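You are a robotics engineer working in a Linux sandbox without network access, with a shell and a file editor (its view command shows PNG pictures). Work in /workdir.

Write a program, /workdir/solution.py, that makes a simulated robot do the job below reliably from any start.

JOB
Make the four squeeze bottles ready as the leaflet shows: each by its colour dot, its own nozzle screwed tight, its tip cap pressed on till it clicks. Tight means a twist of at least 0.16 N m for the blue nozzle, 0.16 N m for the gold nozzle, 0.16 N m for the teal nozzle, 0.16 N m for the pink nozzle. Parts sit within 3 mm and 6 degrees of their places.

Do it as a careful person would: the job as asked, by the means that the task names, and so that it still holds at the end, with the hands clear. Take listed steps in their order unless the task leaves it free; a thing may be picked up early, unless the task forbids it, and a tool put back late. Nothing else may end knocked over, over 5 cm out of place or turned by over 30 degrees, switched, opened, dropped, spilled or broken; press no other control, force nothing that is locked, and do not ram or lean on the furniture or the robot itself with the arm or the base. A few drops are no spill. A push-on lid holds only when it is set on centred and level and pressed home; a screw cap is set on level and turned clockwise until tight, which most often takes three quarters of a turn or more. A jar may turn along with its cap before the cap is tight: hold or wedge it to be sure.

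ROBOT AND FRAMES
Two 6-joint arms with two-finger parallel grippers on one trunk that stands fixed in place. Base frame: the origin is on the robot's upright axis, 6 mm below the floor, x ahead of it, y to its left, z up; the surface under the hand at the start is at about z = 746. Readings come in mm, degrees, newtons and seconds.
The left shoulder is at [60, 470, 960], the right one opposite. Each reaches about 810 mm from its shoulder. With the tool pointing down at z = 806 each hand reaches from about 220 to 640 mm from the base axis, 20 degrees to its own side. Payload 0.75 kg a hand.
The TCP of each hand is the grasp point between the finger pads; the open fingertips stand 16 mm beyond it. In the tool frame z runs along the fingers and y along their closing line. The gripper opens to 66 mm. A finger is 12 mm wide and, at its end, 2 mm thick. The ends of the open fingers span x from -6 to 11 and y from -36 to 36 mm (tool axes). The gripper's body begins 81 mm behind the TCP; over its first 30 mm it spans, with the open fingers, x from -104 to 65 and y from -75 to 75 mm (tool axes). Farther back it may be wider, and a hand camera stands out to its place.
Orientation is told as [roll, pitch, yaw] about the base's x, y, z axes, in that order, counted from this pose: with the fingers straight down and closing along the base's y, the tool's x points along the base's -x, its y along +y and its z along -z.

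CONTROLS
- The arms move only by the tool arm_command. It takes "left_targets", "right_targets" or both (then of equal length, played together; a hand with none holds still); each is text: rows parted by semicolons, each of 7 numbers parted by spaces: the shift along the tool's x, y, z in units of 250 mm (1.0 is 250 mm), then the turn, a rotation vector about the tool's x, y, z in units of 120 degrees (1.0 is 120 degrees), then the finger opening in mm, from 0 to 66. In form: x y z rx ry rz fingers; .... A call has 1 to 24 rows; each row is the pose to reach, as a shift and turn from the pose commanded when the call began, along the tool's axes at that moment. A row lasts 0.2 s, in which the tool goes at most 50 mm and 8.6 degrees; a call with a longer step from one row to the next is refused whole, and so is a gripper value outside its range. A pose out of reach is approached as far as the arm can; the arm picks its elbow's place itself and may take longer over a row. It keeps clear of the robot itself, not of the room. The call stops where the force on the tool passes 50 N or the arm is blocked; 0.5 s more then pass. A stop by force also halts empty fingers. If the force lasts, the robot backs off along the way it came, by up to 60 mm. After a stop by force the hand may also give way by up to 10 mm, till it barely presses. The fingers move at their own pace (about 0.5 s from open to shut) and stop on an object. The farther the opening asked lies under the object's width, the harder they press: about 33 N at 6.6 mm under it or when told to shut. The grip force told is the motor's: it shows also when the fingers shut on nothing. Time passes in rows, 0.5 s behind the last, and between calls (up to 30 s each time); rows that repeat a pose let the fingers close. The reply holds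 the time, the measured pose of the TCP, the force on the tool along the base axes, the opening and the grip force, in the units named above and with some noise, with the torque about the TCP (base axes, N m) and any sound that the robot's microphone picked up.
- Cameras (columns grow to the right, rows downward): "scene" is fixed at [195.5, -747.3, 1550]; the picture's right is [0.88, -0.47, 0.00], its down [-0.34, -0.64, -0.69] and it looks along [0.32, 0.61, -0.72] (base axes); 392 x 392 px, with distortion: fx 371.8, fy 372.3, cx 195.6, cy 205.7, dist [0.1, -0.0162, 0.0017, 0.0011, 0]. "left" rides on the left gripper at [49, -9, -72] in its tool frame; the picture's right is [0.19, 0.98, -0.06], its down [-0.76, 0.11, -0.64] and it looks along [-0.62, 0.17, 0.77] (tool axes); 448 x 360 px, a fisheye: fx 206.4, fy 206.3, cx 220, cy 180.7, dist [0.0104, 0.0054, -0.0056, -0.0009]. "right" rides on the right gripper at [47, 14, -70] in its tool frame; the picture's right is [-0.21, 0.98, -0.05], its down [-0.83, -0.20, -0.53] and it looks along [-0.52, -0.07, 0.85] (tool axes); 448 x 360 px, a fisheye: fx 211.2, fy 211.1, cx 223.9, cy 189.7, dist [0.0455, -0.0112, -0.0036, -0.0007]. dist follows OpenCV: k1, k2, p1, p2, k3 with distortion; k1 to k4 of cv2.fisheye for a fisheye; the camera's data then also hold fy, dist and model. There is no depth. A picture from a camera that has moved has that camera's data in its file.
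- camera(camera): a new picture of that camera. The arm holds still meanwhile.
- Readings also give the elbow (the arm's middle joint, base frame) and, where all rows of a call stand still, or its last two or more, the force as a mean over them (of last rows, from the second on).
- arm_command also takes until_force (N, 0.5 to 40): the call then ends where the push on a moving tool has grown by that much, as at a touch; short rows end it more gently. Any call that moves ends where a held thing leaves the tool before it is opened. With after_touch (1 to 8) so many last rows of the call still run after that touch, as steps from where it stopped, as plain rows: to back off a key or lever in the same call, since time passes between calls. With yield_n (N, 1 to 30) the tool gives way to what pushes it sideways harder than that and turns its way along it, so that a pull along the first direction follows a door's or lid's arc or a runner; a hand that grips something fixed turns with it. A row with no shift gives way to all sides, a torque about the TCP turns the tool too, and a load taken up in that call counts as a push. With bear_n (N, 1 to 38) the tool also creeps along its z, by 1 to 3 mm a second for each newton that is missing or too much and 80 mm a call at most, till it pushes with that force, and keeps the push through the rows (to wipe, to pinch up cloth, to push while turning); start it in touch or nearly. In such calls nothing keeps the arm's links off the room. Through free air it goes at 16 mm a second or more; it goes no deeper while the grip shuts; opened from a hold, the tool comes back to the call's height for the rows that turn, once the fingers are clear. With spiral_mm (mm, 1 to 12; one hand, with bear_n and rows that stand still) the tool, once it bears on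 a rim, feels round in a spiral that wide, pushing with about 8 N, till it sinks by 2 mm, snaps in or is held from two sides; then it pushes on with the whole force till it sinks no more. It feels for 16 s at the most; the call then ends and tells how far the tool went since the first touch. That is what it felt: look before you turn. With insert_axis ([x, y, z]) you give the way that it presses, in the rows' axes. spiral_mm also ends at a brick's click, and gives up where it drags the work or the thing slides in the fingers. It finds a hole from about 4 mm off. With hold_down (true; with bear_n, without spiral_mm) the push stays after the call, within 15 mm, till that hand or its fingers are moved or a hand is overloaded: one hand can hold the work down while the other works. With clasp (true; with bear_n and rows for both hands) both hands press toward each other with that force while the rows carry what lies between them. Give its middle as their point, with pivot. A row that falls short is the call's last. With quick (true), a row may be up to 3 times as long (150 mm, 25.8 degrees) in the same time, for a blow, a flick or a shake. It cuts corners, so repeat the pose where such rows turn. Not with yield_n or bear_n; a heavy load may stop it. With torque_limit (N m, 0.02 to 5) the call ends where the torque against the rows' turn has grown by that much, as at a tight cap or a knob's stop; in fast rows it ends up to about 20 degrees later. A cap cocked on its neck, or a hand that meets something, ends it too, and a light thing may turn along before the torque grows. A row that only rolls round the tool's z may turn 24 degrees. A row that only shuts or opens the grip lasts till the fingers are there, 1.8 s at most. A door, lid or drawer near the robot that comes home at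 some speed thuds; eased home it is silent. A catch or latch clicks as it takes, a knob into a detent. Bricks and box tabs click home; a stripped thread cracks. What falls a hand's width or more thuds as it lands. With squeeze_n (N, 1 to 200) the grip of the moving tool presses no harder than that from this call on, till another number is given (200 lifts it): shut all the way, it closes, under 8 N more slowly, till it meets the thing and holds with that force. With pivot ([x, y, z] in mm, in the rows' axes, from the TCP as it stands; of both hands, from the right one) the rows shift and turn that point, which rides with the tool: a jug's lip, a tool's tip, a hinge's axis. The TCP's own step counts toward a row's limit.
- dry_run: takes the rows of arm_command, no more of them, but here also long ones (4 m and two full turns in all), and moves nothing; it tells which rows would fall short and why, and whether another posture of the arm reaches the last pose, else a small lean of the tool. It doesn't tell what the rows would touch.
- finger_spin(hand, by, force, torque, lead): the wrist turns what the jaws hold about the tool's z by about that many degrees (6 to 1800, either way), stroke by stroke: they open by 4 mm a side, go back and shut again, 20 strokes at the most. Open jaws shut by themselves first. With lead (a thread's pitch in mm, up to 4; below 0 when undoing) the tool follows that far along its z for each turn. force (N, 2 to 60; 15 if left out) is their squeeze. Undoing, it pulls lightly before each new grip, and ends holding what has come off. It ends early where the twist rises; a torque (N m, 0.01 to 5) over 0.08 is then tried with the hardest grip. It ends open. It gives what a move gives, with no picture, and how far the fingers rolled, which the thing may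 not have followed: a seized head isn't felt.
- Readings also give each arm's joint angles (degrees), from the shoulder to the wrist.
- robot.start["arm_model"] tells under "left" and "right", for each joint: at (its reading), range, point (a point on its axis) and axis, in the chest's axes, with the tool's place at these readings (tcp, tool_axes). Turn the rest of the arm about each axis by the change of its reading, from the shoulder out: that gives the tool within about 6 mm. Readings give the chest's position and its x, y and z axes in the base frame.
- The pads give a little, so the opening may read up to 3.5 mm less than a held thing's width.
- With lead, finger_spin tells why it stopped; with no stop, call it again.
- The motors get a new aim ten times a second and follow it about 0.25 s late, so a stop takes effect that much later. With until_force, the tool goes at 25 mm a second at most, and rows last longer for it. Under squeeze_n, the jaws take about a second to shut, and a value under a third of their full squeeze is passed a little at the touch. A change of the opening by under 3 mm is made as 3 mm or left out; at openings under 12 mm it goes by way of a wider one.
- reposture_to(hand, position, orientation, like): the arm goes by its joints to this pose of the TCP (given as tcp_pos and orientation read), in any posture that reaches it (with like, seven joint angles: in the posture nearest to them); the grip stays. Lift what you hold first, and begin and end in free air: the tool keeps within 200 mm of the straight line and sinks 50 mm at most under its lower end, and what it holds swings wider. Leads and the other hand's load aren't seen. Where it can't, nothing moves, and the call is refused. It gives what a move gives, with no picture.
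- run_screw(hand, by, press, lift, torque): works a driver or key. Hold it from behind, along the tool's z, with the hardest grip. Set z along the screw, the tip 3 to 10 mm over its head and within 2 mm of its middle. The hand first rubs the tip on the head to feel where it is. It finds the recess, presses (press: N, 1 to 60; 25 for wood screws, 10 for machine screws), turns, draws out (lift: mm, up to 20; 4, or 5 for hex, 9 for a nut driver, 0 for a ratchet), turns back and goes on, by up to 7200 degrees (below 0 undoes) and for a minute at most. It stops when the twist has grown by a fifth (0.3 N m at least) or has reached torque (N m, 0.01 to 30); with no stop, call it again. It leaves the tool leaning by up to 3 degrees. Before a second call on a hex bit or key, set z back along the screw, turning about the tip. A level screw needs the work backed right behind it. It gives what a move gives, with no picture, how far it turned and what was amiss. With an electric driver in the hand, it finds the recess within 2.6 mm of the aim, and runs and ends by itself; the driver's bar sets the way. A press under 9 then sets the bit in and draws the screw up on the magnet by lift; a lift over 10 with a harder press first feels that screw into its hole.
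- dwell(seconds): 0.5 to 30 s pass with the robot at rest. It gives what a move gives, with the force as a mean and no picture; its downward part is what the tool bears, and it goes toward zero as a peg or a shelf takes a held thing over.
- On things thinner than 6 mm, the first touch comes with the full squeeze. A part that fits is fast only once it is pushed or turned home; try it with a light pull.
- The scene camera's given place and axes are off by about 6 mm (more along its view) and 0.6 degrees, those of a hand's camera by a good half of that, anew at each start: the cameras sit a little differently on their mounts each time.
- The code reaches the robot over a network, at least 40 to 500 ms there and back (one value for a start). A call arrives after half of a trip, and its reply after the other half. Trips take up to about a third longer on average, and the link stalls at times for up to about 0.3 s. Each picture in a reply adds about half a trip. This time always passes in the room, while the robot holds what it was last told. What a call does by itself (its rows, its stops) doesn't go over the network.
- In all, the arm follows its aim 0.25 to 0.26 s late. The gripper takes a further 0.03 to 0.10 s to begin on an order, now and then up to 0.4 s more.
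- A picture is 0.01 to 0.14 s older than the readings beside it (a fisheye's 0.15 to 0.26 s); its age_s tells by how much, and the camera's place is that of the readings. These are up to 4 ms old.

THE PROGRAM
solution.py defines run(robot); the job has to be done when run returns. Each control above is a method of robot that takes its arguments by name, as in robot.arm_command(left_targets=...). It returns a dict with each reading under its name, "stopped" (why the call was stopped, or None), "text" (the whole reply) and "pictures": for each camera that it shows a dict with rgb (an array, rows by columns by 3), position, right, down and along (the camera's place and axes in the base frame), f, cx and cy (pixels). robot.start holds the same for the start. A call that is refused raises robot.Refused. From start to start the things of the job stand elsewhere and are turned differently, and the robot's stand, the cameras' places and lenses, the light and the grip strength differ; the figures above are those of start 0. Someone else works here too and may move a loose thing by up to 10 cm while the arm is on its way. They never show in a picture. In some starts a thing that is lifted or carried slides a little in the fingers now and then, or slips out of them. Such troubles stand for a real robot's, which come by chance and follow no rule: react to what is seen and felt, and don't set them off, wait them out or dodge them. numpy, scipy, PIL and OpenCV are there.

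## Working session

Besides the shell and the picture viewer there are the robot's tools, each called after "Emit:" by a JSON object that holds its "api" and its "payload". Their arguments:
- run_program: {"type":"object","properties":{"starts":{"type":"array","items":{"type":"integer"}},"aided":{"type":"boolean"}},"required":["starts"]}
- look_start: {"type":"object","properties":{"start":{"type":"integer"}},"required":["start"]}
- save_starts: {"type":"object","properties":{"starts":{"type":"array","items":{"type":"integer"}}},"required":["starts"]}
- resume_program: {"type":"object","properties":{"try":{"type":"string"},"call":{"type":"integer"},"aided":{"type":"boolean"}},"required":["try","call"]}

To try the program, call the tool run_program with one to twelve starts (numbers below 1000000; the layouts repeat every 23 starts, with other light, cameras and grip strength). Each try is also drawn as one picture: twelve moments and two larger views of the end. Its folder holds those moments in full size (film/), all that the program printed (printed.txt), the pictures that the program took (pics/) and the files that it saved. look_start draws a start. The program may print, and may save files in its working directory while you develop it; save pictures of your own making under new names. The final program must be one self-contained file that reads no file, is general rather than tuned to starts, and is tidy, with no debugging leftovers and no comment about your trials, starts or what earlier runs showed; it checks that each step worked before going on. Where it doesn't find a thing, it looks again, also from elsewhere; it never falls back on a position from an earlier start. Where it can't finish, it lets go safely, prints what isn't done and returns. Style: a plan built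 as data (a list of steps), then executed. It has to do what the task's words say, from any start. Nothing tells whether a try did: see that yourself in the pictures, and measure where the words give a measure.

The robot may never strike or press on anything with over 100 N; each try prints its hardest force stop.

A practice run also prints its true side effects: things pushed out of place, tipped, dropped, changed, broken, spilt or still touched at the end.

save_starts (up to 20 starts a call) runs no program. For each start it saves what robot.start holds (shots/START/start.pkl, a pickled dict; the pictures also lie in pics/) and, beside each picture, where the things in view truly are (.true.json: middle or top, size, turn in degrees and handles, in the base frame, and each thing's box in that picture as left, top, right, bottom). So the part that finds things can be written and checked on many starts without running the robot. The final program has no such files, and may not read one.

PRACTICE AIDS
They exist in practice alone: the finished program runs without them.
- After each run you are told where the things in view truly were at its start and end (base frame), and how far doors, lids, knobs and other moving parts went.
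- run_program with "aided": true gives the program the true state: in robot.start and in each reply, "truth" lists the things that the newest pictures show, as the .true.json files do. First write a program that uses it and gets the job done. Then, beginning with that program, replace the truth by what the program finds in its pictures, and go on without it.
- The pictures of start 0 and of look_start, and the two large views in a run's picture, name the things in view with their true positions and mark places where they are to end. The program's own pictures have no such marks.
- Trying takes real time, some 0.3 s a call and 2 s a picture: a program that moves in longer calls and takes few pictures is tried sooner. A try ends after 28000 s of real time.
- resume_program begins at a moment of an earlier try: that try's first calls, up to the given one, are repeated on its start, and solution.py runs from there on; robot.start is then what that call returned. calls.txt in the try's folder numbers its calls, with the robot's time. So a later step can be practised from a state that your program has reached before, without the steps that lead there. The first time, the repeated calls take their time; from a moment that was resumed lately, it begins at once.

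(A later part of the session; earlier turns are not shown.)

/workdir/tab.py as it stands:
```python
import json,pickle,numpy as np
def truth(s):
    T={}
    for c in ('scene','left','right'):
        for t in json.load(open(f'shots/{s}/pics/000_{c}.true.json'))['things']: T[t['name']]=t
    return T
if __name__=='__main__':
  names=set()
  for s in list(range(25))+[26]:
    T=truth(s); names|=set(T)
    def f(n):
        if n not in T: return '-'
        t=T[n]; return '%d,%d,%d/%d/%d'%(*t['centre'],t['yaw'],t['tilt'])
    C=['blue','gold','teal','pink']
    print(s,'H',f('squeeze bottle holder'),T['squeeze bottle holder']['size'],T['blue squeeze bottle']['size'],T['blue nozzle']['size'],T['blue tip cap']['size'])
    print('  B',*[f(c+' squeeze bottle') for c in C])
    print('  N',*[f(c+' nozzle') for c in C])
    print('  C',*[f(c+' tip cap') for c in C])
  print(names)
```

```bash
cd /workdir && cat src/pa*.py src/pb*.py; cat exp/dev.py exp/hook.py exp/ed.py exp/tr.sh exp/pf.py
```

```text
# ------------------------------------------------------------------------------------------------
# The handiwork
# ------------------------------------------------------------------------------------------------

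SNUG_TWIST, TIGHT_TWIST = 0.08, 0.22      # N m; the job asks for 0.16

# Where a part is tried, in turn, round the place where its seat is seen.
PROBES = np.vstack([np.zeros(3), 2.0 * about("z", [0, 180, 60, 240, 120, 300])[..., 0], 3.8 * about("z", np.arange(0, 1800, 150))[..., 0]])


class Worker(Scout):
    def reach_over(self, arm, grasp, tool):
        arm.set_fingers(grasp.opening)
        self.go(arm, arm.kinematics.joints_for(shifted(tool, HOVER * way_out(tool))))

    def close_on(self, arm, part, grasp, tool, squeeze):
        """Brings the open fingers round the part and shuts them."""
        if norm(place(arm.pose) - place(tool)) > 15:
            arm.slide(shifted(tool, 6 * way_out(tool)))
        arm.settle(tool)
        arm.set_fingers(0, squeeze)
        if not -4.5 < arm.opening - grasp.width < 2.5:
            grasp.cost += 5
            raise Setback(f"the fingers did not get a proper hold of the {part}")

    def let_go(self, arm):
        """Opens the fingers and draws them off upward."""
        if arm.load:
            arm.load.pose = arm.load.at_rest(arm.pose @ arm.grip)
        if arm.asked_opening == 0:
            arm.set_fingers(min(arm.opening + 15, WIDE_OPEN))
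        arm.load = None
        self.rise(arm, way_out(arm.pose))

    def rise(self, arm, way=UP):
        for distance in (HOVER, HOVER / 2):
            target = shifted(arm.pose, distance * way)
            if joint_room(arm.kinematics.joints_for(target)) > -6:
                return arm.slide(target)
        arm.swing([arm.joints - [0, 5, 0, 0, 0, 0]])

    def check_grip(self, arm):
        """Measures how the part sits in the fingers, where it may have slid; gives the view."""
        part = arm.load
        if arm.opening < 4:
            part.pose = arm.load = None
            raise Setback(f"the {part} has slipped out of the fingers")
        view = arm.look()
        expected = view.tool @ arm.grip
        fit = fit_shape(part.shape, expected, [view], view.across(place(view.tool), 1.0, 0.4), (5, 3, 2, 1.5))
        sliding = np.kron(np.eye(2), axes(view.tool)) * [3, 0.5, 3, 0.5, 8, 0.5]
        slid = max((fit_shape(part.shape, nudged(expected, sliding @ [x, 0, z, 0, 0, 0]), [view], sliding, (12, 8, 5, 3, 2, 1.5),
                              expected=expected) for x, z in ((0, 0), (2, 1), (-2, 1), (0, 3))), key=lambda each: each.quality)
        if slid.quality > fit.quality + 0.2:
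            fit = slid
        part.pose, arm.grip = fit.pose, inverse(view.tool) @ fit.pose
        return view

    def pick_up(self, arm, part, grasp, tool):
        self.reach_over(arm, grasp, tool)
        view = arm.look()
        fit = fit_shape(part.shape, part.pose, [view], view.across(place(part.pose), 3, 0.3), (8, 5, 3, 2, 1.5),
                        [self.scene.open_to(view, place(part.pose), [part])])
        shift = place(fit.pose) - place(part.pose)
        if fit.quality < 0.3 or norm(shift) > 5:
            grasp.cost += 2
            raise Setback(f"the {part} has moved")
        part.pose = shifted(part.pose, shift)
        self.close_on(arm, part, grasp, shifted(tool, shift), part.SQUEEZE)
        change = gap(part.nearest_alike(inverse(arm.pose) @ part.pose, grasp.grip), grasp.grip)
        arm.load, arm.grip = part, nudged(grasp.grip, change * [1, 0, 1, 0, 1, 0])     # the pads square up the rest
        self.rise(arm)
        self.check_grip(arm)

    def put_down(self, arm, tool):
        pose = tool @ arm.grip
        self.go(arm, arm.kinematics.joints_for(shifted(tool, 30 * UP)))
        self.check_grip(arm)
        arm.lower(shifted(pose @ inverse(arm.grip), -1.5 * UP), 1.5)
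        arm.ease_off()
        self.let_go(arm)

    def sight_seat(self, arm):
        """With the part held over its seat: the tool's pose that puts it there, from one picture of both."""
        part, scene = arm.load, self.scene
        view = self.check_grip(arm)
        stack = scene.stack(part.colour)
        seen = scene.track_holder([view])
        if stack:
            fit = fit_shape(scene.solid(stack), stack[-1].pose, [view], view.across(place(stack[-1].pose), 1.0, 0.05),
                            (6, 4, 2, 1.5), [view.without([carry(part.pose, 1.1 * part.shape.corners)])])
            if fit.quality > 0.4:
                seen, shift = True, place(fit.pose) - place(stack[-1].pose)
                for each in stack:
                    each.pose = shifted(each.pose, shift)
        if not seen:
            self.find_holder(arm)
        return part.nearest_alike(scene.seat(part), view.tool @ arm.grip) @ inverse(arm.grip)

    def set_in_place(self, arm, tool):
        """Lowers the part on its seat, feeling for the way in."""
        part = arm.load
        entry = part.ENTRY * part.scale
        self.go(arm, arm.kinematics.joints_for(shifted(tool, (entry + 17) * UP)))
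        for count, probe in enumerate(PROBES):
            if count % 3 == 0 or count == 1:
                arm.slide(shifted(tool, (entry + 14) * UP))
                tool = self.sight_seat(arm)
                if norm(gap(tool, arm.pose)[:2]) > 12:
                    self.go(arm, arm.kinematics.joints_for(shifted(tool, (entry + 17) * UP)))
            arm.sounds = ""
            if arm.lower(shifted(tool, probe), entry) < entry - max(3.5, entry / 4):
                break
        else:
            raise Setback(f"the {part} does not go in")
        self.push_home(arm, part, tool)
        self.let_go(arm)
        if not self.review(arm, part):
            raise Setback(f"the {part} has not stayed in its place")

    def push_home(self, arm, part, tool):
        if isinstance(part, Cap):
            part.fast = arm.press(range(6, 39, 4), lambda: "snap" in arm.sounds or "click" in arm.sounds)
        else:
            arm.press((3, 6, 9), lambda: arm.height_over(tool) < -0.5)

    def mount(self, part):
        """Gets the part to its seat."""
        for _ in range(5):
            if part.pose is None:
                self.find(part)
            if part.seated:
                return
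            self.inspect(self.nearest_first(place(part.pose))[0], part)
            itinerary = Itinerary(self.scene, part)
            arm, grasp, tool = itinerary.how_to_take()
            self.pick_up(arm, part, grasp, tool)
            arrives, tool = itinerary.where_to(arm, grasp.width)
            (self.set_in_place if arrives else self.put_down)(arm, tool)
        if not part.seated:
            raise Setback(f"the {part} has not got to its place")

    def tighten(self, nozzle):
        """Runs the nozzle down until it is snug, then tightens it in a short stroke of its own."""
        if nozzle.fast:
            return
        scene = self.scene
        lowest = shifted(scene.seat(nozzle), -nozzle.THREAD * UP)
        arm, grasp, tool, span = plan_stroke(scene, nozzle, lowest)
        height = np.clip(nozzle.pose[2, 3] - lowest[2, 3], 0, nozzle.THREAD)

        def arc(angles, heights):
            return lowest @ frame(np.multiply.outer(heights, UP), about("z", np.negative(angles))) @ inverse(lowest) @ tool

        self.reach_over(arm, grasp, tool)
        turned, snug = 0, False
        while not nozzle.fast and turned < 1000:
            self.close_on(arm, nozzle, grasp, arc(0, height), 25 if snug else 16)
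            angles = np.linspace(0, min(span, 26), 14)[1:] if snug else np.linspace(0, span, int(span / 6.5) + 2)[1:]
            sinking = np.minimum(angles / 360 * nozzle.LEAD, height) + np.minimum(angles / 10, 1.5)
            arm.trace(arc(angles, height - sinking), free=False, torque_limit=TIGHT_TWIST if snug else SNUG_TWIST)
            nozzle.fast, snug = snug and bool(arm.reply["stopped"]), bool(arm.reply["stopped"])
            angle = max(-gap(arm.pose, tool)[5], 1)
            turned, height = turned + max(angle, 10), max(height - angle / 360 * nozzle.LEAD, 0)
            nozzle.pose = shifted(lowest, height * UP)
            arm.set_fingers(grasp.opening)
            if not nozzle.fast:
                arm.trace(arc(np.linspace(angle, 0, int(angle / 6.5) + 2)[1:], height))
        self.let_go(arm)
        if not self.review(arm, nozzle) or nozzle.pose[2, 3] > scene.seat(nozzle)[2, 3] - nozzle.THREAD / 2:
            nozzle.fast = False
        if not nozzle.fast:
            raise Setback(f"the {nozzle} has not come tight")

    def click(self, cap):
        """Takes hold of a cap that is on its tip but has not clicked, and presses it again."""
        if not cap.fast:
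            arm, grasp, tool = Itinerary(self.scene, cap).how_to_take()
            self.reach_over(arm, grasp, tool)
            self.close_on(arm, cap, grasp, tool, cap.SQUEEZE)
            arm.sounds = ""
            self.push_home(arm, cap, tool)
            self.let_go(arm)
            if not (self.review(arm, cap) and cap.fast):
                raise Setback(f"the {cap} has not clicked")

    def clear_hands(self):
        """After a setback: puts down whatever is held, and lifts the hands away."""
        for arm in self.arms:
            if arm.load:
                self.rise(arm)
                self.check_grip(arm)
                itinerary = Itinerary(self.scene, arm.load)
                itinerary.ahead[0] = np.inf
                self.put_down(arm, itinerary.where_to(arm, arm.opening)[1])
            elif arm.asked_opening == 0 or self.scene.clearance(arm, arm.joints[None], arm.opening)[0] < 15:
                self.let_go(arm)

    def park(self):
        for arm in self.arms:
            arm.swing(self.route(arm, arm.home))


# ------------------------------------------------------------------------------------------------
# The plan
# ------------------------------------------------------------------------------------------------

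ROUNDS, ATTEMPTS = 3, 3


@dataclass
class Step:
    wording: str
    part: Part
    actions: tuple       # methods of the worker, each of which checks its own result
    after: "Step"        # the step that this one builds on, if any
    done: bool = False


def make_plan(scene):
    """The leaflet's three stages, each a list of steps that begins with the pocket hardest to reach."""
    def reach(colour):
        return min(norm(place(scene.seat(scene.parts[Bottle, colour])) - arm.kinematics.shoulder) for arm in scene.arms)

    colours = sorted(COLOURS, key=reach, reverse=True)
    stages = [[None] * len(colours)]
    for kind, wording, actions in ((Bottle, "stand the {} by its dot", (Worker.mount,)),
                                   (Nozzle, "screw the {} on tight", (Worker.mount, Worker.tighten)),
                                   (Cap, "press the {} on till it clicks", (Worker.mount, Worker.click))):
        parts = [scene.parts[kind, colour] for colour in colours]
        stages.append([Step(wording.format(part), part, actions, after) for part, after in zip(parts, stages[-1])])
    return stages[1:]


def attempt(robot, action, *arguments):
    """Tells whether the action went through."""
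    try:
        action(*arguments)
    except (Setback, robot.Refused) as trouble:
        print(f"Setback: {trouble}")
        return False
    return True


def carry_out(robot, worker, stage):
    """Tries each step a few times, and comes back to it after the others, which may have been in its way."""
    for step in ROUNDS * stage:
        for _ in range(ATTEMPTS):
            if not step.done and (step.after is None or step.after.done):
                step.done = all(attempt(robot, action, worker, step.part) for action in step.actions)
                if not step.done:
                    any(attempt(robot, worker.clear_hands) for _ in range(ATTEMPTS))


def run(robot):
    worker = Worker(robot)
    if any(attempt(robot, worker.survey) for _ in range(ATTEMPTS)):
        plan = make_plan(worker.scene)
        for stage in plan:
            carry_out(robot, worker, stage)
        left = [step.wording for stage in plan for step in stage if not step.done]
    else:
        left = ["the whole job"]
    attempt(robot, worker.park)
    print("Not done: " + "; ".join(left) if left else "All four bottles are ready.")
import pickle as _pk, time as _time, traceback as _tb, sys as _sys
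np.set_printoptions(precision=2,suppress=True,linewidth=200)
class Logged:
    def __init__(s,r): s._r=r; s.start=r.start; s.Refused=r.Refused; s.state=dict(r.start); s.log=[('start',r.start)]; s.n=0; s.truth={t['name']:t for t in r.start.get('truth',[])}; s.moves=[]
    def __getattr__(s,k):
        if k.startswith('__'): raise AttributeError(k)
        f=getattr(s._r,k)
        def g(**kw):
            r=f(**kw); s.n+=1; s.state.update(r); s.truth.update({t['name']:t for t in r.get('truth',[])})
            if k=='camera': s.log.append((_sys._getframe(2).f_code.co_name,dict(s.state,n=s.n)))
            else: s.moves.append((s.n,k,kw,{a:b for a,b in r.items() if a not in('truth','pictures')}))
            return r
        return g
    def save(s): _pk.dump(s.log,open('log.pkl','wb')); _pk.dump(s.moves,open('moves.pkl','wb'))
def tname(p): return str(p).replace('bottle','squeeze bottle')
def gauge(robot,sc): return place(sc.holder.pose)-robot.truth['squeeze bottle holder']['centre']-[0,0,20*sc.holder.shape.scale]
def terr(robot,sc,p,pose=None):
    pose=p.pose if pose is None else pose
    if pose is None: return 'NONE'
    t=robot.truth.get(tname(p))
    if t is None: return '?'
    return '%s l%.0f/%d'%(np.round(carry(pose,[[0,0,(p.foot+p.top)/2]])[0]-gauge(robot,sc)-t['centre']).astype(int),lean(pose),t['tilt'])
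def dump_state(S):
    sc=S.scene; K=[a.kinematics for a in S.arms]
    return _pk.loads(_pk.dumps(dict(arms=[dict({k:v for k,v in vars(a).items() if k not in('robot','kinematics','load','reply')},errors=a.kinematics.errors,mount=a.kinematics.camera_mount,load=a.load and str(a.load)) for a in S.arms],
      holder=(sc.holder.pose,sc.holder.shape.scale,[(K.index(x[0]),)+x[1:] for x in sc.holder.sightings]),leaflet=sc.leaflet and (sc.leaflet.pose,sc.leaflet.half),relief=sc.relief.astype(np.uint8),flat=np.minimum(sc.flat,255).astype(np.uint8),
      parts={str(p):{k:v for k,v in vars(p).items() if k not in('shape','grasps','body')} for p in sc.parts.values()},extra={k:v for k,v in vars(sc).items() if k in('dots',)})))
def load_state(S,d):
    sc=S.scene; K=[a.kinematics for a in S.arms]; sc.holder.pose=d['holder'][0]; sc.holder.shape=HolderShape(d['holder'][1]); sc.holder.sightings=[(K[x[0]],)+x[1:] for x in d['holder'][2]]
    sc.leaflet=d['leaflet'] and Block(*d['leaflet']); sc.relief=d['relief']*1.; sc.flat=d['flat']*1.; sc.dots=('blue','gold','teal','pink'); vars(sc).update(d['extra'])
    sc.parts={(k,c):k(c,d['holder'][1]) for k in (Bottle,Nozzle,Cap) for c in COLOURS}; N={str(p):p for p in sc.parts.values()}
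    for n,p in N.items(): vars(p).update(d['parts'][n])
    for a,x in zip(S.arms,d['arms']):
        x=dict(x); a.kinematics.errors=x.pop('errors'); a.kinematics.camera_mount=x.pop('mount'); a.load=N.get(x.pop('load')); vars(a).update(x)
def resumed(robot,cls,run,n):
    first=_pk.load(open(f'/workdir/runs/{run}/log.pkl','rb'))[0][1]; now=dict(first); now.update({k:v for k,v in robot.start.items() if k!='pictures'}); robot.start=now; robot.state=dict(now); robot.log=[('start',now)]; robot.n=n
    S=cls(robot); d=_pk.load(open(f'/workdir/runs/{run}/state{n}.pkl','rb')); load_state(S,d); robot.truth=dict(d['truth'],**robot.truth); _pk.dump(d,open(f'state{n}.pkl','wb')); return S
def checkpoint(robot,S,folder='.'): _pk.dump(dict(dump_state(S),truth=robot.truth),open(f'{folder}/state{robot.n}.pkl','wb'))
_R=[None,None]; _T0=_time.time()
def _say(*a): print('[%d %ds]'%(_R[0].n,_time.time()-_T0),*a,flush=True)
def _short(x):
    if isinstance(x,Arm): return x.side[0].upper()
    if isinstance(x,Part): return str(x)
    if isinstance(x,Grasp): return 'pitch%d/w%d'%(round(wrap(np.degrees(np.arctan2(x.grip[0,2],x.grip[2,2]))-180)),x.width)
    if isinstance(x,np.ndarray) and x.shape==(4,4): return '%s t%d'%(place(x).round().astype(int),180-lean(x))
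    if isinstance(x,(bool,np.bool_,float,int)): return '%.3g'%x
    if isinstance(x,tuple): return '('+' '.join(map(_short,x))+')'
    return ''
def _trace(cls,name,before=True,after=None):
    f=getattr(cls,name)
    def g(s,*a,**k):
        if before: _say(name,*map(_short,a))
        r=f(s,*a,**k)
        if after: _say('  ',name,'->',_short(r),after(s,*a))
        return r
    setattr(cls,name,g)
_fit=fit_shape
def fit_shape(shape,pose,views,*a,**k):
    f=_fit(shape,pose,views,*a,**k); who=_sys._getframe(1).f_code.co_name
    if who in('check_grip','pick_up','sight_seat','review','track_holder'): _say('     fit',who,'q%.2f/%d'%(f.quality,f.tried),gap(f.pose,pose).round(1)); _R[0].fits.append((_R[0].n,who,[(_px(shape,pose,v),_px(shape,f.pose,v),v.n) for v in views]))
    return f
def _px(shape,pose,v): return v.project(carry(pose,shape.outline(carry(inverse(pose),[place(v.pose)])[0])[0])).astype(np.float32)
_look=Arm.look
def _look2(s): v=_look(s); v.n=_R[0].n; _R[0].log[-1]=(_sys._getframe(1).f_code.co_name,_R[0].log[-1][1]); return v
Arm.look=_look2
def _te(s,p): return terr(_R[0],s.scene,p) if 'squeeze bottle holder' in _R[0].truth else (p.pose is not None and _short(p.pose))
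for _n in('mount','tighten','pick_up','put_down','set_in_place','find','find_holder','clear_hands'): _trace(Worker,_n)
_trace(Worker,'inspect',False,lambda s,a,p:_te(s,p)); _trace(Worker,'review',False,lambda s,a,p:(_te(s,p),p.fast,p.seated and gap(p.pose,s.scene.seat(p))[:3].round(1)))
_trace(Worker,'check_grip',False,lambda s,a:_te(s,a.load))
_trace(Worker,'close_on',False,lambda s,a,p,g,t,q:'w%.1f %s'%(a.opening-g.width,gap(a.pose,t).round(1)))
_trace(Worker,'survey',False,lambda s:(s.scene.dots,[_te(s,p) for p in s.scene.parts.values()]))
_trace(Arm,'lower',False,lambda s,t,c:gap(s.pose,t).round(1)); _trace(Arm,'press',False,lambda s,*a:s.sounds)
_play=Arm.play
def _play2(s,steps,**k):
    p=s.pose; _play(s,steps,**k)
    if 'torque_limit' in k: _say('     turn',k['torque_limit'],gap(s.pose,p).round(),'Mz',s.reading('ft_torque')[2],(s.reply['stopped'] or '')[:18])
    if s.reply.get('heard'): _say('     HEARD',s.reply['heard'],s.reading('contact_force'))
Arm.play=_play2
_attempt=attempt
def attempt(robot,action,*a):
    if _R[1].scene.parts: checkpoint(robot,_R[1])
    ok=_attempt(robot,action,*a); robot.fails+=not ok
    if robot.fails>=MAXFAIL or _time.time()-_T0>MAXTIME: raise SystemError('enough')
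    return ok
_run,_Worker=run,Worker
def run(robot):
    robot=Logged(robot); robot.fits=[]; robot.fails=0; _R[0]=robot; _init=Worker.__init__
    if FROM: W=resumed(robot,Worker,*FROM); Worker.survey=lambda s:None
    else: W=Worker(robot)
    _R[1]=W; Worker.__init__=lambda s,r:vars(s).update(vars(W))
    import io,contextlib; out=io.StringIO()
    try:
        with contextlib.redirect_stdout(out): _run(robot)
    except SystemError: pass
    finally:
        open('trace.txt','w').write(out.getvalue()); robot.save(); _pk.dump(robot.fits,open('fits.pkl','wb'))
        print('\n'.join(l[:110] for l in out.getvalue().split('\n') if l and l[0]!='[')[-700:]); _say('cpu %d'%_time.process_time())
def sub(f,a,b,c=1):
    import glob
    f=glob.glob('/workdir/src/'+f+'*')[0] if '/' not in f else f
    s=open(f).read(); assert a in s,(f,a); open(f,'w').write(s.replace(a,b,c))
def cut(f,a,b,new):
    import glob
    f=glob.glob('/workdir/src/'+f+'*')[0] if '/' not in f else f
    s=open(f).read(); i=s.index(a); j=s.index(b,i+1) if b else len(s); open(f,'w').write(s[:i]+new+s[j:])
#!/bin/bash
# tr.sh run [first] [last]: compact trace
awk -v a=${2:-0} -v b=${3:-99999} '{ if ($0 ~ /^\[/) n=substr($1,2)+0; if (n>=a && n<=b) print }' /workdir/runs/$1/trace.txt | sed -E 's/^\[([0-9]+) [0-9]+s\]/\1/; s/ +/ /g; s/\[ /[/g; s/\. / /g; s/\.\]/]/g; s/ \]/]/g; s/-0([] ])/0\1/g; s/array//; s/ 0 0 0\]/]/' 
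from lib import *
# pf.py run n1,n2,.. [crop] [cols]: pictures with the fits drawn (red: before, green: after)
run=sys.argv[1]; L={r['n']:(t,r) for t,r in load(run)[1:]}; F=load(run,'fits.pkl'); ims=[]; crop=int(sys.argv[3]) if len(sys.argv)>3 else 0
ns=[]
for w in sys.argv[2].split(','): a,b=(w.split('-')*2)[:2] if '-' in w else (w,w); ns+=[n for n in L if int(a)<=n<=int(b)]
for n in ns:
    tag,r=L[n]; h=list(r['pictures'])[0]; im=np.asarray(r['pictures'][h]['rgb'],np.uint8); P=[(who,a,b) for m,who,vs in F for a,b,k in vs if k==n]; P=list({who:(who,a,b) for who,a,b in P[::-1]}.values())
    c=np.array([224,180]); w=360
    if crop:
        Q=[b for who,a,b in P if who!='track_holder' and len(b)]; w=crop
        if Q: c=np.vstack(Q).mean(0)
    k=330/w; o=c-w/2; im=cv2.warpAffine(im,np.array([[k,0,-o[0]*k],[0,k,-o[1]*k]]),(330,330),flags=cv2.INTER_CUBIC)
    for who,a,b in P:
        for x,y in (b-o)*k: cv2.circle(im,(int(round(x)),int(round(y))),1,(0,255,0) if who!='sight_seat' else (255,0,0),-1)
    cv2.putText(im,f"{n} {h[0]} {tag}",(2,12),0,.45,(255,255,0),1); ims.append(im)
show('a',ims,min(len(ims),int(sys.argv[4]) if len(sys.argv)>4 else 4))
```

```bash
cd /workdir && ls runs | tail -40; ls runs/028_start5; ls runs/013_start5/pics | head -12; cat exp/lib.py; cat exp/e3.py | head -70; python3 tab.py | head -40
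```

```text
002_start1
004_start0
005_start5
006_start12
006_start20
006_start8
007_start0
008_start20
009_start8
010_start8
011_start5
012_start5
013_start0
013_start2
013_start3
013_start5
014_start5
015_start5
016_start5
017_start5
018_start5
019_start5
020_start5
021_start5
022_start5
023_start5
024_start5
025_start5
026_start5
027_start5
028_start5
029_start5
030_start5
031_start5
032_start5
calls.txt
film
film.png
fits.pkl
log.pkl
moves.pkl
pics
printed.txt
solution.py
state123.pkl
state166.pkl
state234.pkl
state266.pkl
state280.pkl
state318.pkl
state396.pkl
state436.pkl
state462.pkl
state496.pkl
state539.pkl
state576.pkl
state624.pkl
state662.pkl
state729.pkl
state764.pkl
state826.pkl
state867.pkl
trace.txt
000_left.json
000_left.png
000_right.json
000_right.png
000_scene.json
000_scene.png
007_left.json
007_left.png
009_left.json
009_left.png
012_left.json
012_left.png
import glob,pickle,sys,time,os
for _f in sorted(glob.glob('/workdir/src/p*.py')): exec(compile(open(_f).read(),_f,'exec'))
np.set_printoptions(precision=2,suppress=True,linewidth=200)
def load(run,name='log.pkl'): return pickle.load(open(f'/workdir/runs/{run}/{name}','rb'))
def show(name,ims,cols):
    ims=[np.ascontiguousarray(i).astype(np.uint8) for i in ims]
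    while len(ims)%cols: ims.append(ims[0]*0)
    cv2.imwrite(f'/workdir/v/{name}.png',np.vstack([np.hstack(ims[i:i+cols]) for i in range(0,len(ims),cols)])[:,:,::-1])
def truths(L):
    T={}
    for tag,r in L:
        for t in r.get('truth') or []: T.setdefault(t['name'],t)
    return T
def rpose(r,h): return frame(r[h+'_tcp_pos'],Rotation.from_euler('xyz',r[h+'_orientation'],degrees=True).as_matrix()@about('y',180))
def kins(r): return {h:Kinematics([60,470 if h=='left' else -470,959.9],inverse(rpose(r,h))@camera_pose(r['pictures'][h])) for h in HANDS}
def mkview(K,r,h): return View(r['pictures'][h],K[h],K[h].read_joints(rpose(r,h)),r[h+'_grip_width'])
def calib(L,verbose=False):
    K=kins(L[0][1]); C=Calibration(list(K.values()))
    for tag,r in L:
        if tag in('view','survey'):
            h=list(r['pictures'])[0]; v=mkview(K,r,h); f=search_holder(v,C.shape,C.table+C.shape.height)
            if verbose: print(tag[0]+h[0],'-' if f is None else '%.2f/%d'%(f.quality,f.hits),end=' ')
            if f: C.add(v,f)
    return K,C

class End(BaseException): pass
class Replay:
    class Refused(Exception): pass
    def __init__(s,run,stop=1e9):
        L=load(run); s.start=L[0][1]; s.R={r['n']:('camera',r) for t,r in L[1:]}; s.R.update({n:(k,r) for n,k,kw,r in load(run,'moves.pkl')}); s.n=0; s.stop=stop; s.truth=truths(L)
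    def __getattr__(s,k):
        if k.startswith('__'): raise AttributeError(k)
        def g(**kw):
            s.n+=1
            if s.n>s.stop or s.n not in s.R or s.R[s.n][0]!=k: raise End(s.n,k)
            return s.R[s.n][1]
        return g
exec(open('/workdir/exp/dev.py').read())
FROM=('028_start5',462)
def body(robot,S,sc):
    a=S.arms[1]; p=sc.parts[Nozzle,'blue']; a.aim=None; a.asked_opening=0; T=a.pose; c=carry(T,[[1.7,0,8.5]])[0]
    def st(step,lim,sweep=20,sink=1.5,off=0):
        a.set_fingers(43); a.settle(shifted(T,off)); a.set_fingers(0,20); P=a.pose; y=robot.truth['blue nozzle']['yaw']
        ang=np.arange(step,sweep+.1,step); a.trace(shifted(arc(T,c,-ang),off-np.minimum(ang/10,1)[:,None]*sink*UP),False,torque_limit=lim); t=robot.truth
        print(step,lim,sink,np.round(off),'|',(a.reply['stopped'] or '')[11:17],gap(a.pose,P).round().astype(int)[[0,1,2,5]],wrap(t['blue nozzle']['yaw']-y),t['blue nozzle']['centre'][2],t['blue squeeze bottle']['yaw'],t['blue squeeze bottle']['tilt'])
    a.look()
    for z in (4,4,4,4,4,4,2,2,2,-2,-2,-2,4,4): st(2,.05,14,0,z*UP)
0 H 580,-228,766/-12/0 [278.0, 99.0, 40.0] [40.0, 40.0, 97.0] [29.0, 29.0, 44.0] [13.0, 13.0, 21.0]
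  B 564,260,804/74/0 620,38,804/157/0 687,218,804/171/0 559,185,804/171/0
  N 591,-555,777/87/0 623,-378,770/-58/90 656,-433,770/-44/90 539,-484,770/-27/90
  C 392,-399,753/-50/90 444,-524,762/54/90 514,-337,762/-99/90 308,-428,753/-25/90
1 H 510,148,764/-45/0 [261.0, 93.0, 37.0] [37.0, 37.0, 91.0] [28.0, 28.0, 41.0] [12.0, 12.0, 20.0]
  B 342,368,800/28/0 380,545,800/100/0 547,465,800/165/0 553,555,800/147/0
  N 710,-226,768/-102/90 608,-155,768/27/90 635,-50,768/6/90 655,-132,768/-108/90
  C 495,-213,760/149/90 448,-141,760/-3/90 421,-76,760/-120/90 443,-262,760/62/90
2 H 471,-66,752/88/0 [276.0, 99.0, 39.0] [39.0, 39.0, 97.0] [29.0, 29.0, 43.0] [13.0, 13.0, 21.0]
  B 416,250,789/100/0 322,274,789/86/0 394,49,752/174/90 517,144,789/-53/0
  N 630,-478,747/62/90 643,-283,755/153/90 652,-339,755/-167/90 547,-326,755/-63/90
  C 247,-252,739/-57/90 467,-427,747/62/90 391,-251,747/-50/90 250,-328,739/138/90
3 H 579,-78,766/54/0 [280.0, 100.0, 40.0] [40.0, 40.0, 98.0] [30.0, 30.0, 44.0] [13.0, 13.0, 21.0]
  B 662,145,803/145/0 590,325,803/-117/0 428,199,803/102/0 514,183,803/-111/0
  N 570,-472,776/134/0 621,-242,769/10/90 639,-310,769/-142/90 534,-304,769/47/90
  C 365,-363,761/-72/90 383,-416,761/-148/90 336,-221,752/-30/90 410,-376,765/-54/0
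4 H 597,154,754/-73/0 [277.0, 99.0, 40.0] [40.0, 40.0, 97.0] [29.0, 29.0, 44.0] [13.0, 13.0, 21.0]
  B 434,605,791/50/0 535,401,791/-37/0 435,447,791/-13/0 633,544,791/134/0
  N 582,-73,757/149/90 587,-251,757/-136/90 645,-24,757/140/90 525,-92,757/134/90
  C 436,-171,749/-103/90 306,-191,740/68/90 440,-31,749/-103/90 455,-94,749/-114/90
5 H 467,-100,769/-93/0 [277.0, 99.0, 40.0] [40.0, 40.0, 97.0] [29.0, 29.0, 44.0] [13.0, 13.0, 21.0]
  B 509,341,807/-178/0 608,135,807/152/0 407,131,797/-53/0 549,200,807/22/0
  N 462,-557,773/78/90 437,-435,773/49/90 508,-457,773/-179/90 543,-369,773/131/90
  C 257,-300,755/39/90 297,-454,765/66/90 334,-327,765/-98/90 341,-457,765/34/90
6 H 517,30,752/-12/0 [268.0, 96.0, 38.0] [38.0, 38.0, 94.0] [28.0, 28.0, 42.0] [13.0, 13.0, 20.0]
  B 486,241,789/-40/0 456,361,789/-173/0 579,353,789/-155/0 555,223,789/38/0
  N 511,-377,756/-98/90 642,-188,743/156/114 626,-359,756/122/90 605,-429,756/-148/90
  C 401,-292,739/52/90 363,-351,739/-77/90 443,-197,739/-44/90 415,-400,739/-33/90
7 H 505,-150,762/11/0 [263.0, 94.0, 38.0] [38.0, 38.0, 92.0] [28.0, 28.0, 41.0] [12.0, 12.0, 20.0]
  B 555,295,797/8/0 571,228,797/-8/0 341,89,789/-129/0 420,231,797/-104/0
  N 480,-399,765/-90/90 615,-328,765/-16/90 601,-437,765/-148/90 576,-387,765/-37/90
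  C 251,-302,749/70/90 413,-445,758/94/90 422,-275,758/-111/90 318,-380,749/-117/90
8 H 487,-2,765/78/0 [271.0, 97.0, 39.0] [39.0, 39.0, 95.0] [29.0, 29.0, 43.0] [13.0, 13.0, 20.0]
  B 601,192,803/-123/0 457,384,793/133/0 730,369,803/126/0 489,273,803/-107/0
  N 591,-301,770/-65/90 543,-214,770/-65/90 428,-234,770/176/90 539,-415,770/-52/90
  C 344,-211,752/-93/90 407,-275,762/-127/90 303,-152,752/-32/90 385,-329,762/-15/90
9 H 624,87,760/-116/0 [277.0, 99.0, 40.0] [40.0, 40.0, 97.0] [29.0, 29.0, 44.0] [13.0, 13.0, 21.0]
  B 696,341,798/-151/0 360,348,788/25/0 435,317,788/70/0 618,360,798/-25/0
  N 628,-353,755/68/90 637,-275,764/78/90 646,-86,764/148/90 547,-292,764/33/90
  C 406,-133,756/71/90 308,-291,746/12/90 421,-189,756/-170/90 471,-302,756/-93/90Exception ignored on flushing sys.stdout:
BrokenPipeError: [Errno 32] Broken pipe
```

View /workdir/start0/pics/000_scene.png

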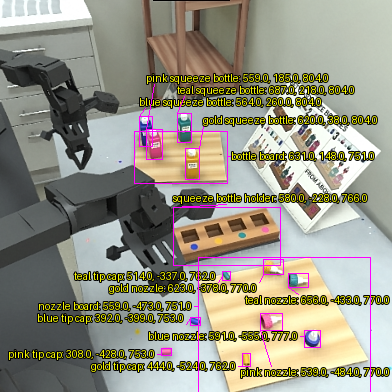

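```bash
cd /workdir && python3 -c "
import cv2,glob,numpy as np
fs=sorted(glob.glob('runs/013_start0/pics/*.png'))
fs=[f for f in fs if '000_' not in f]
ims=[cv2.imread(f) for f in fs]
print([f[-14:] for f in fs][:20])
sel=[2,3,12,13]
cv2.imwrite('v/a.png',np.vstack([np.hstack([cv2.resize(ims[i],None,fx=1.4,fy=1.4,interpolation=cv2.INTER_CUBIC) for i in sel[k:k+2]]) for k in (0,2)]))
"; ls v | head -40
```

```text
['s/007_left.png', 's/009_left.png', 's/012_left.png', 's/014_left.png', 's/018_left.png', 's/021_left.png', 's/023_left.png', 's/026_left.png', 's/028_left.png', 's/031_left.png', 's/033_left.png', 's/036_left.png', 's/038_left.png', 's/041_left.png', 's/043_left.png', 's/046_left.png', 's/048_left.png', '/055_right.png', '/057_right.png', '/060_right.png']
a.png
m0.png
m1.png
s1.png
```

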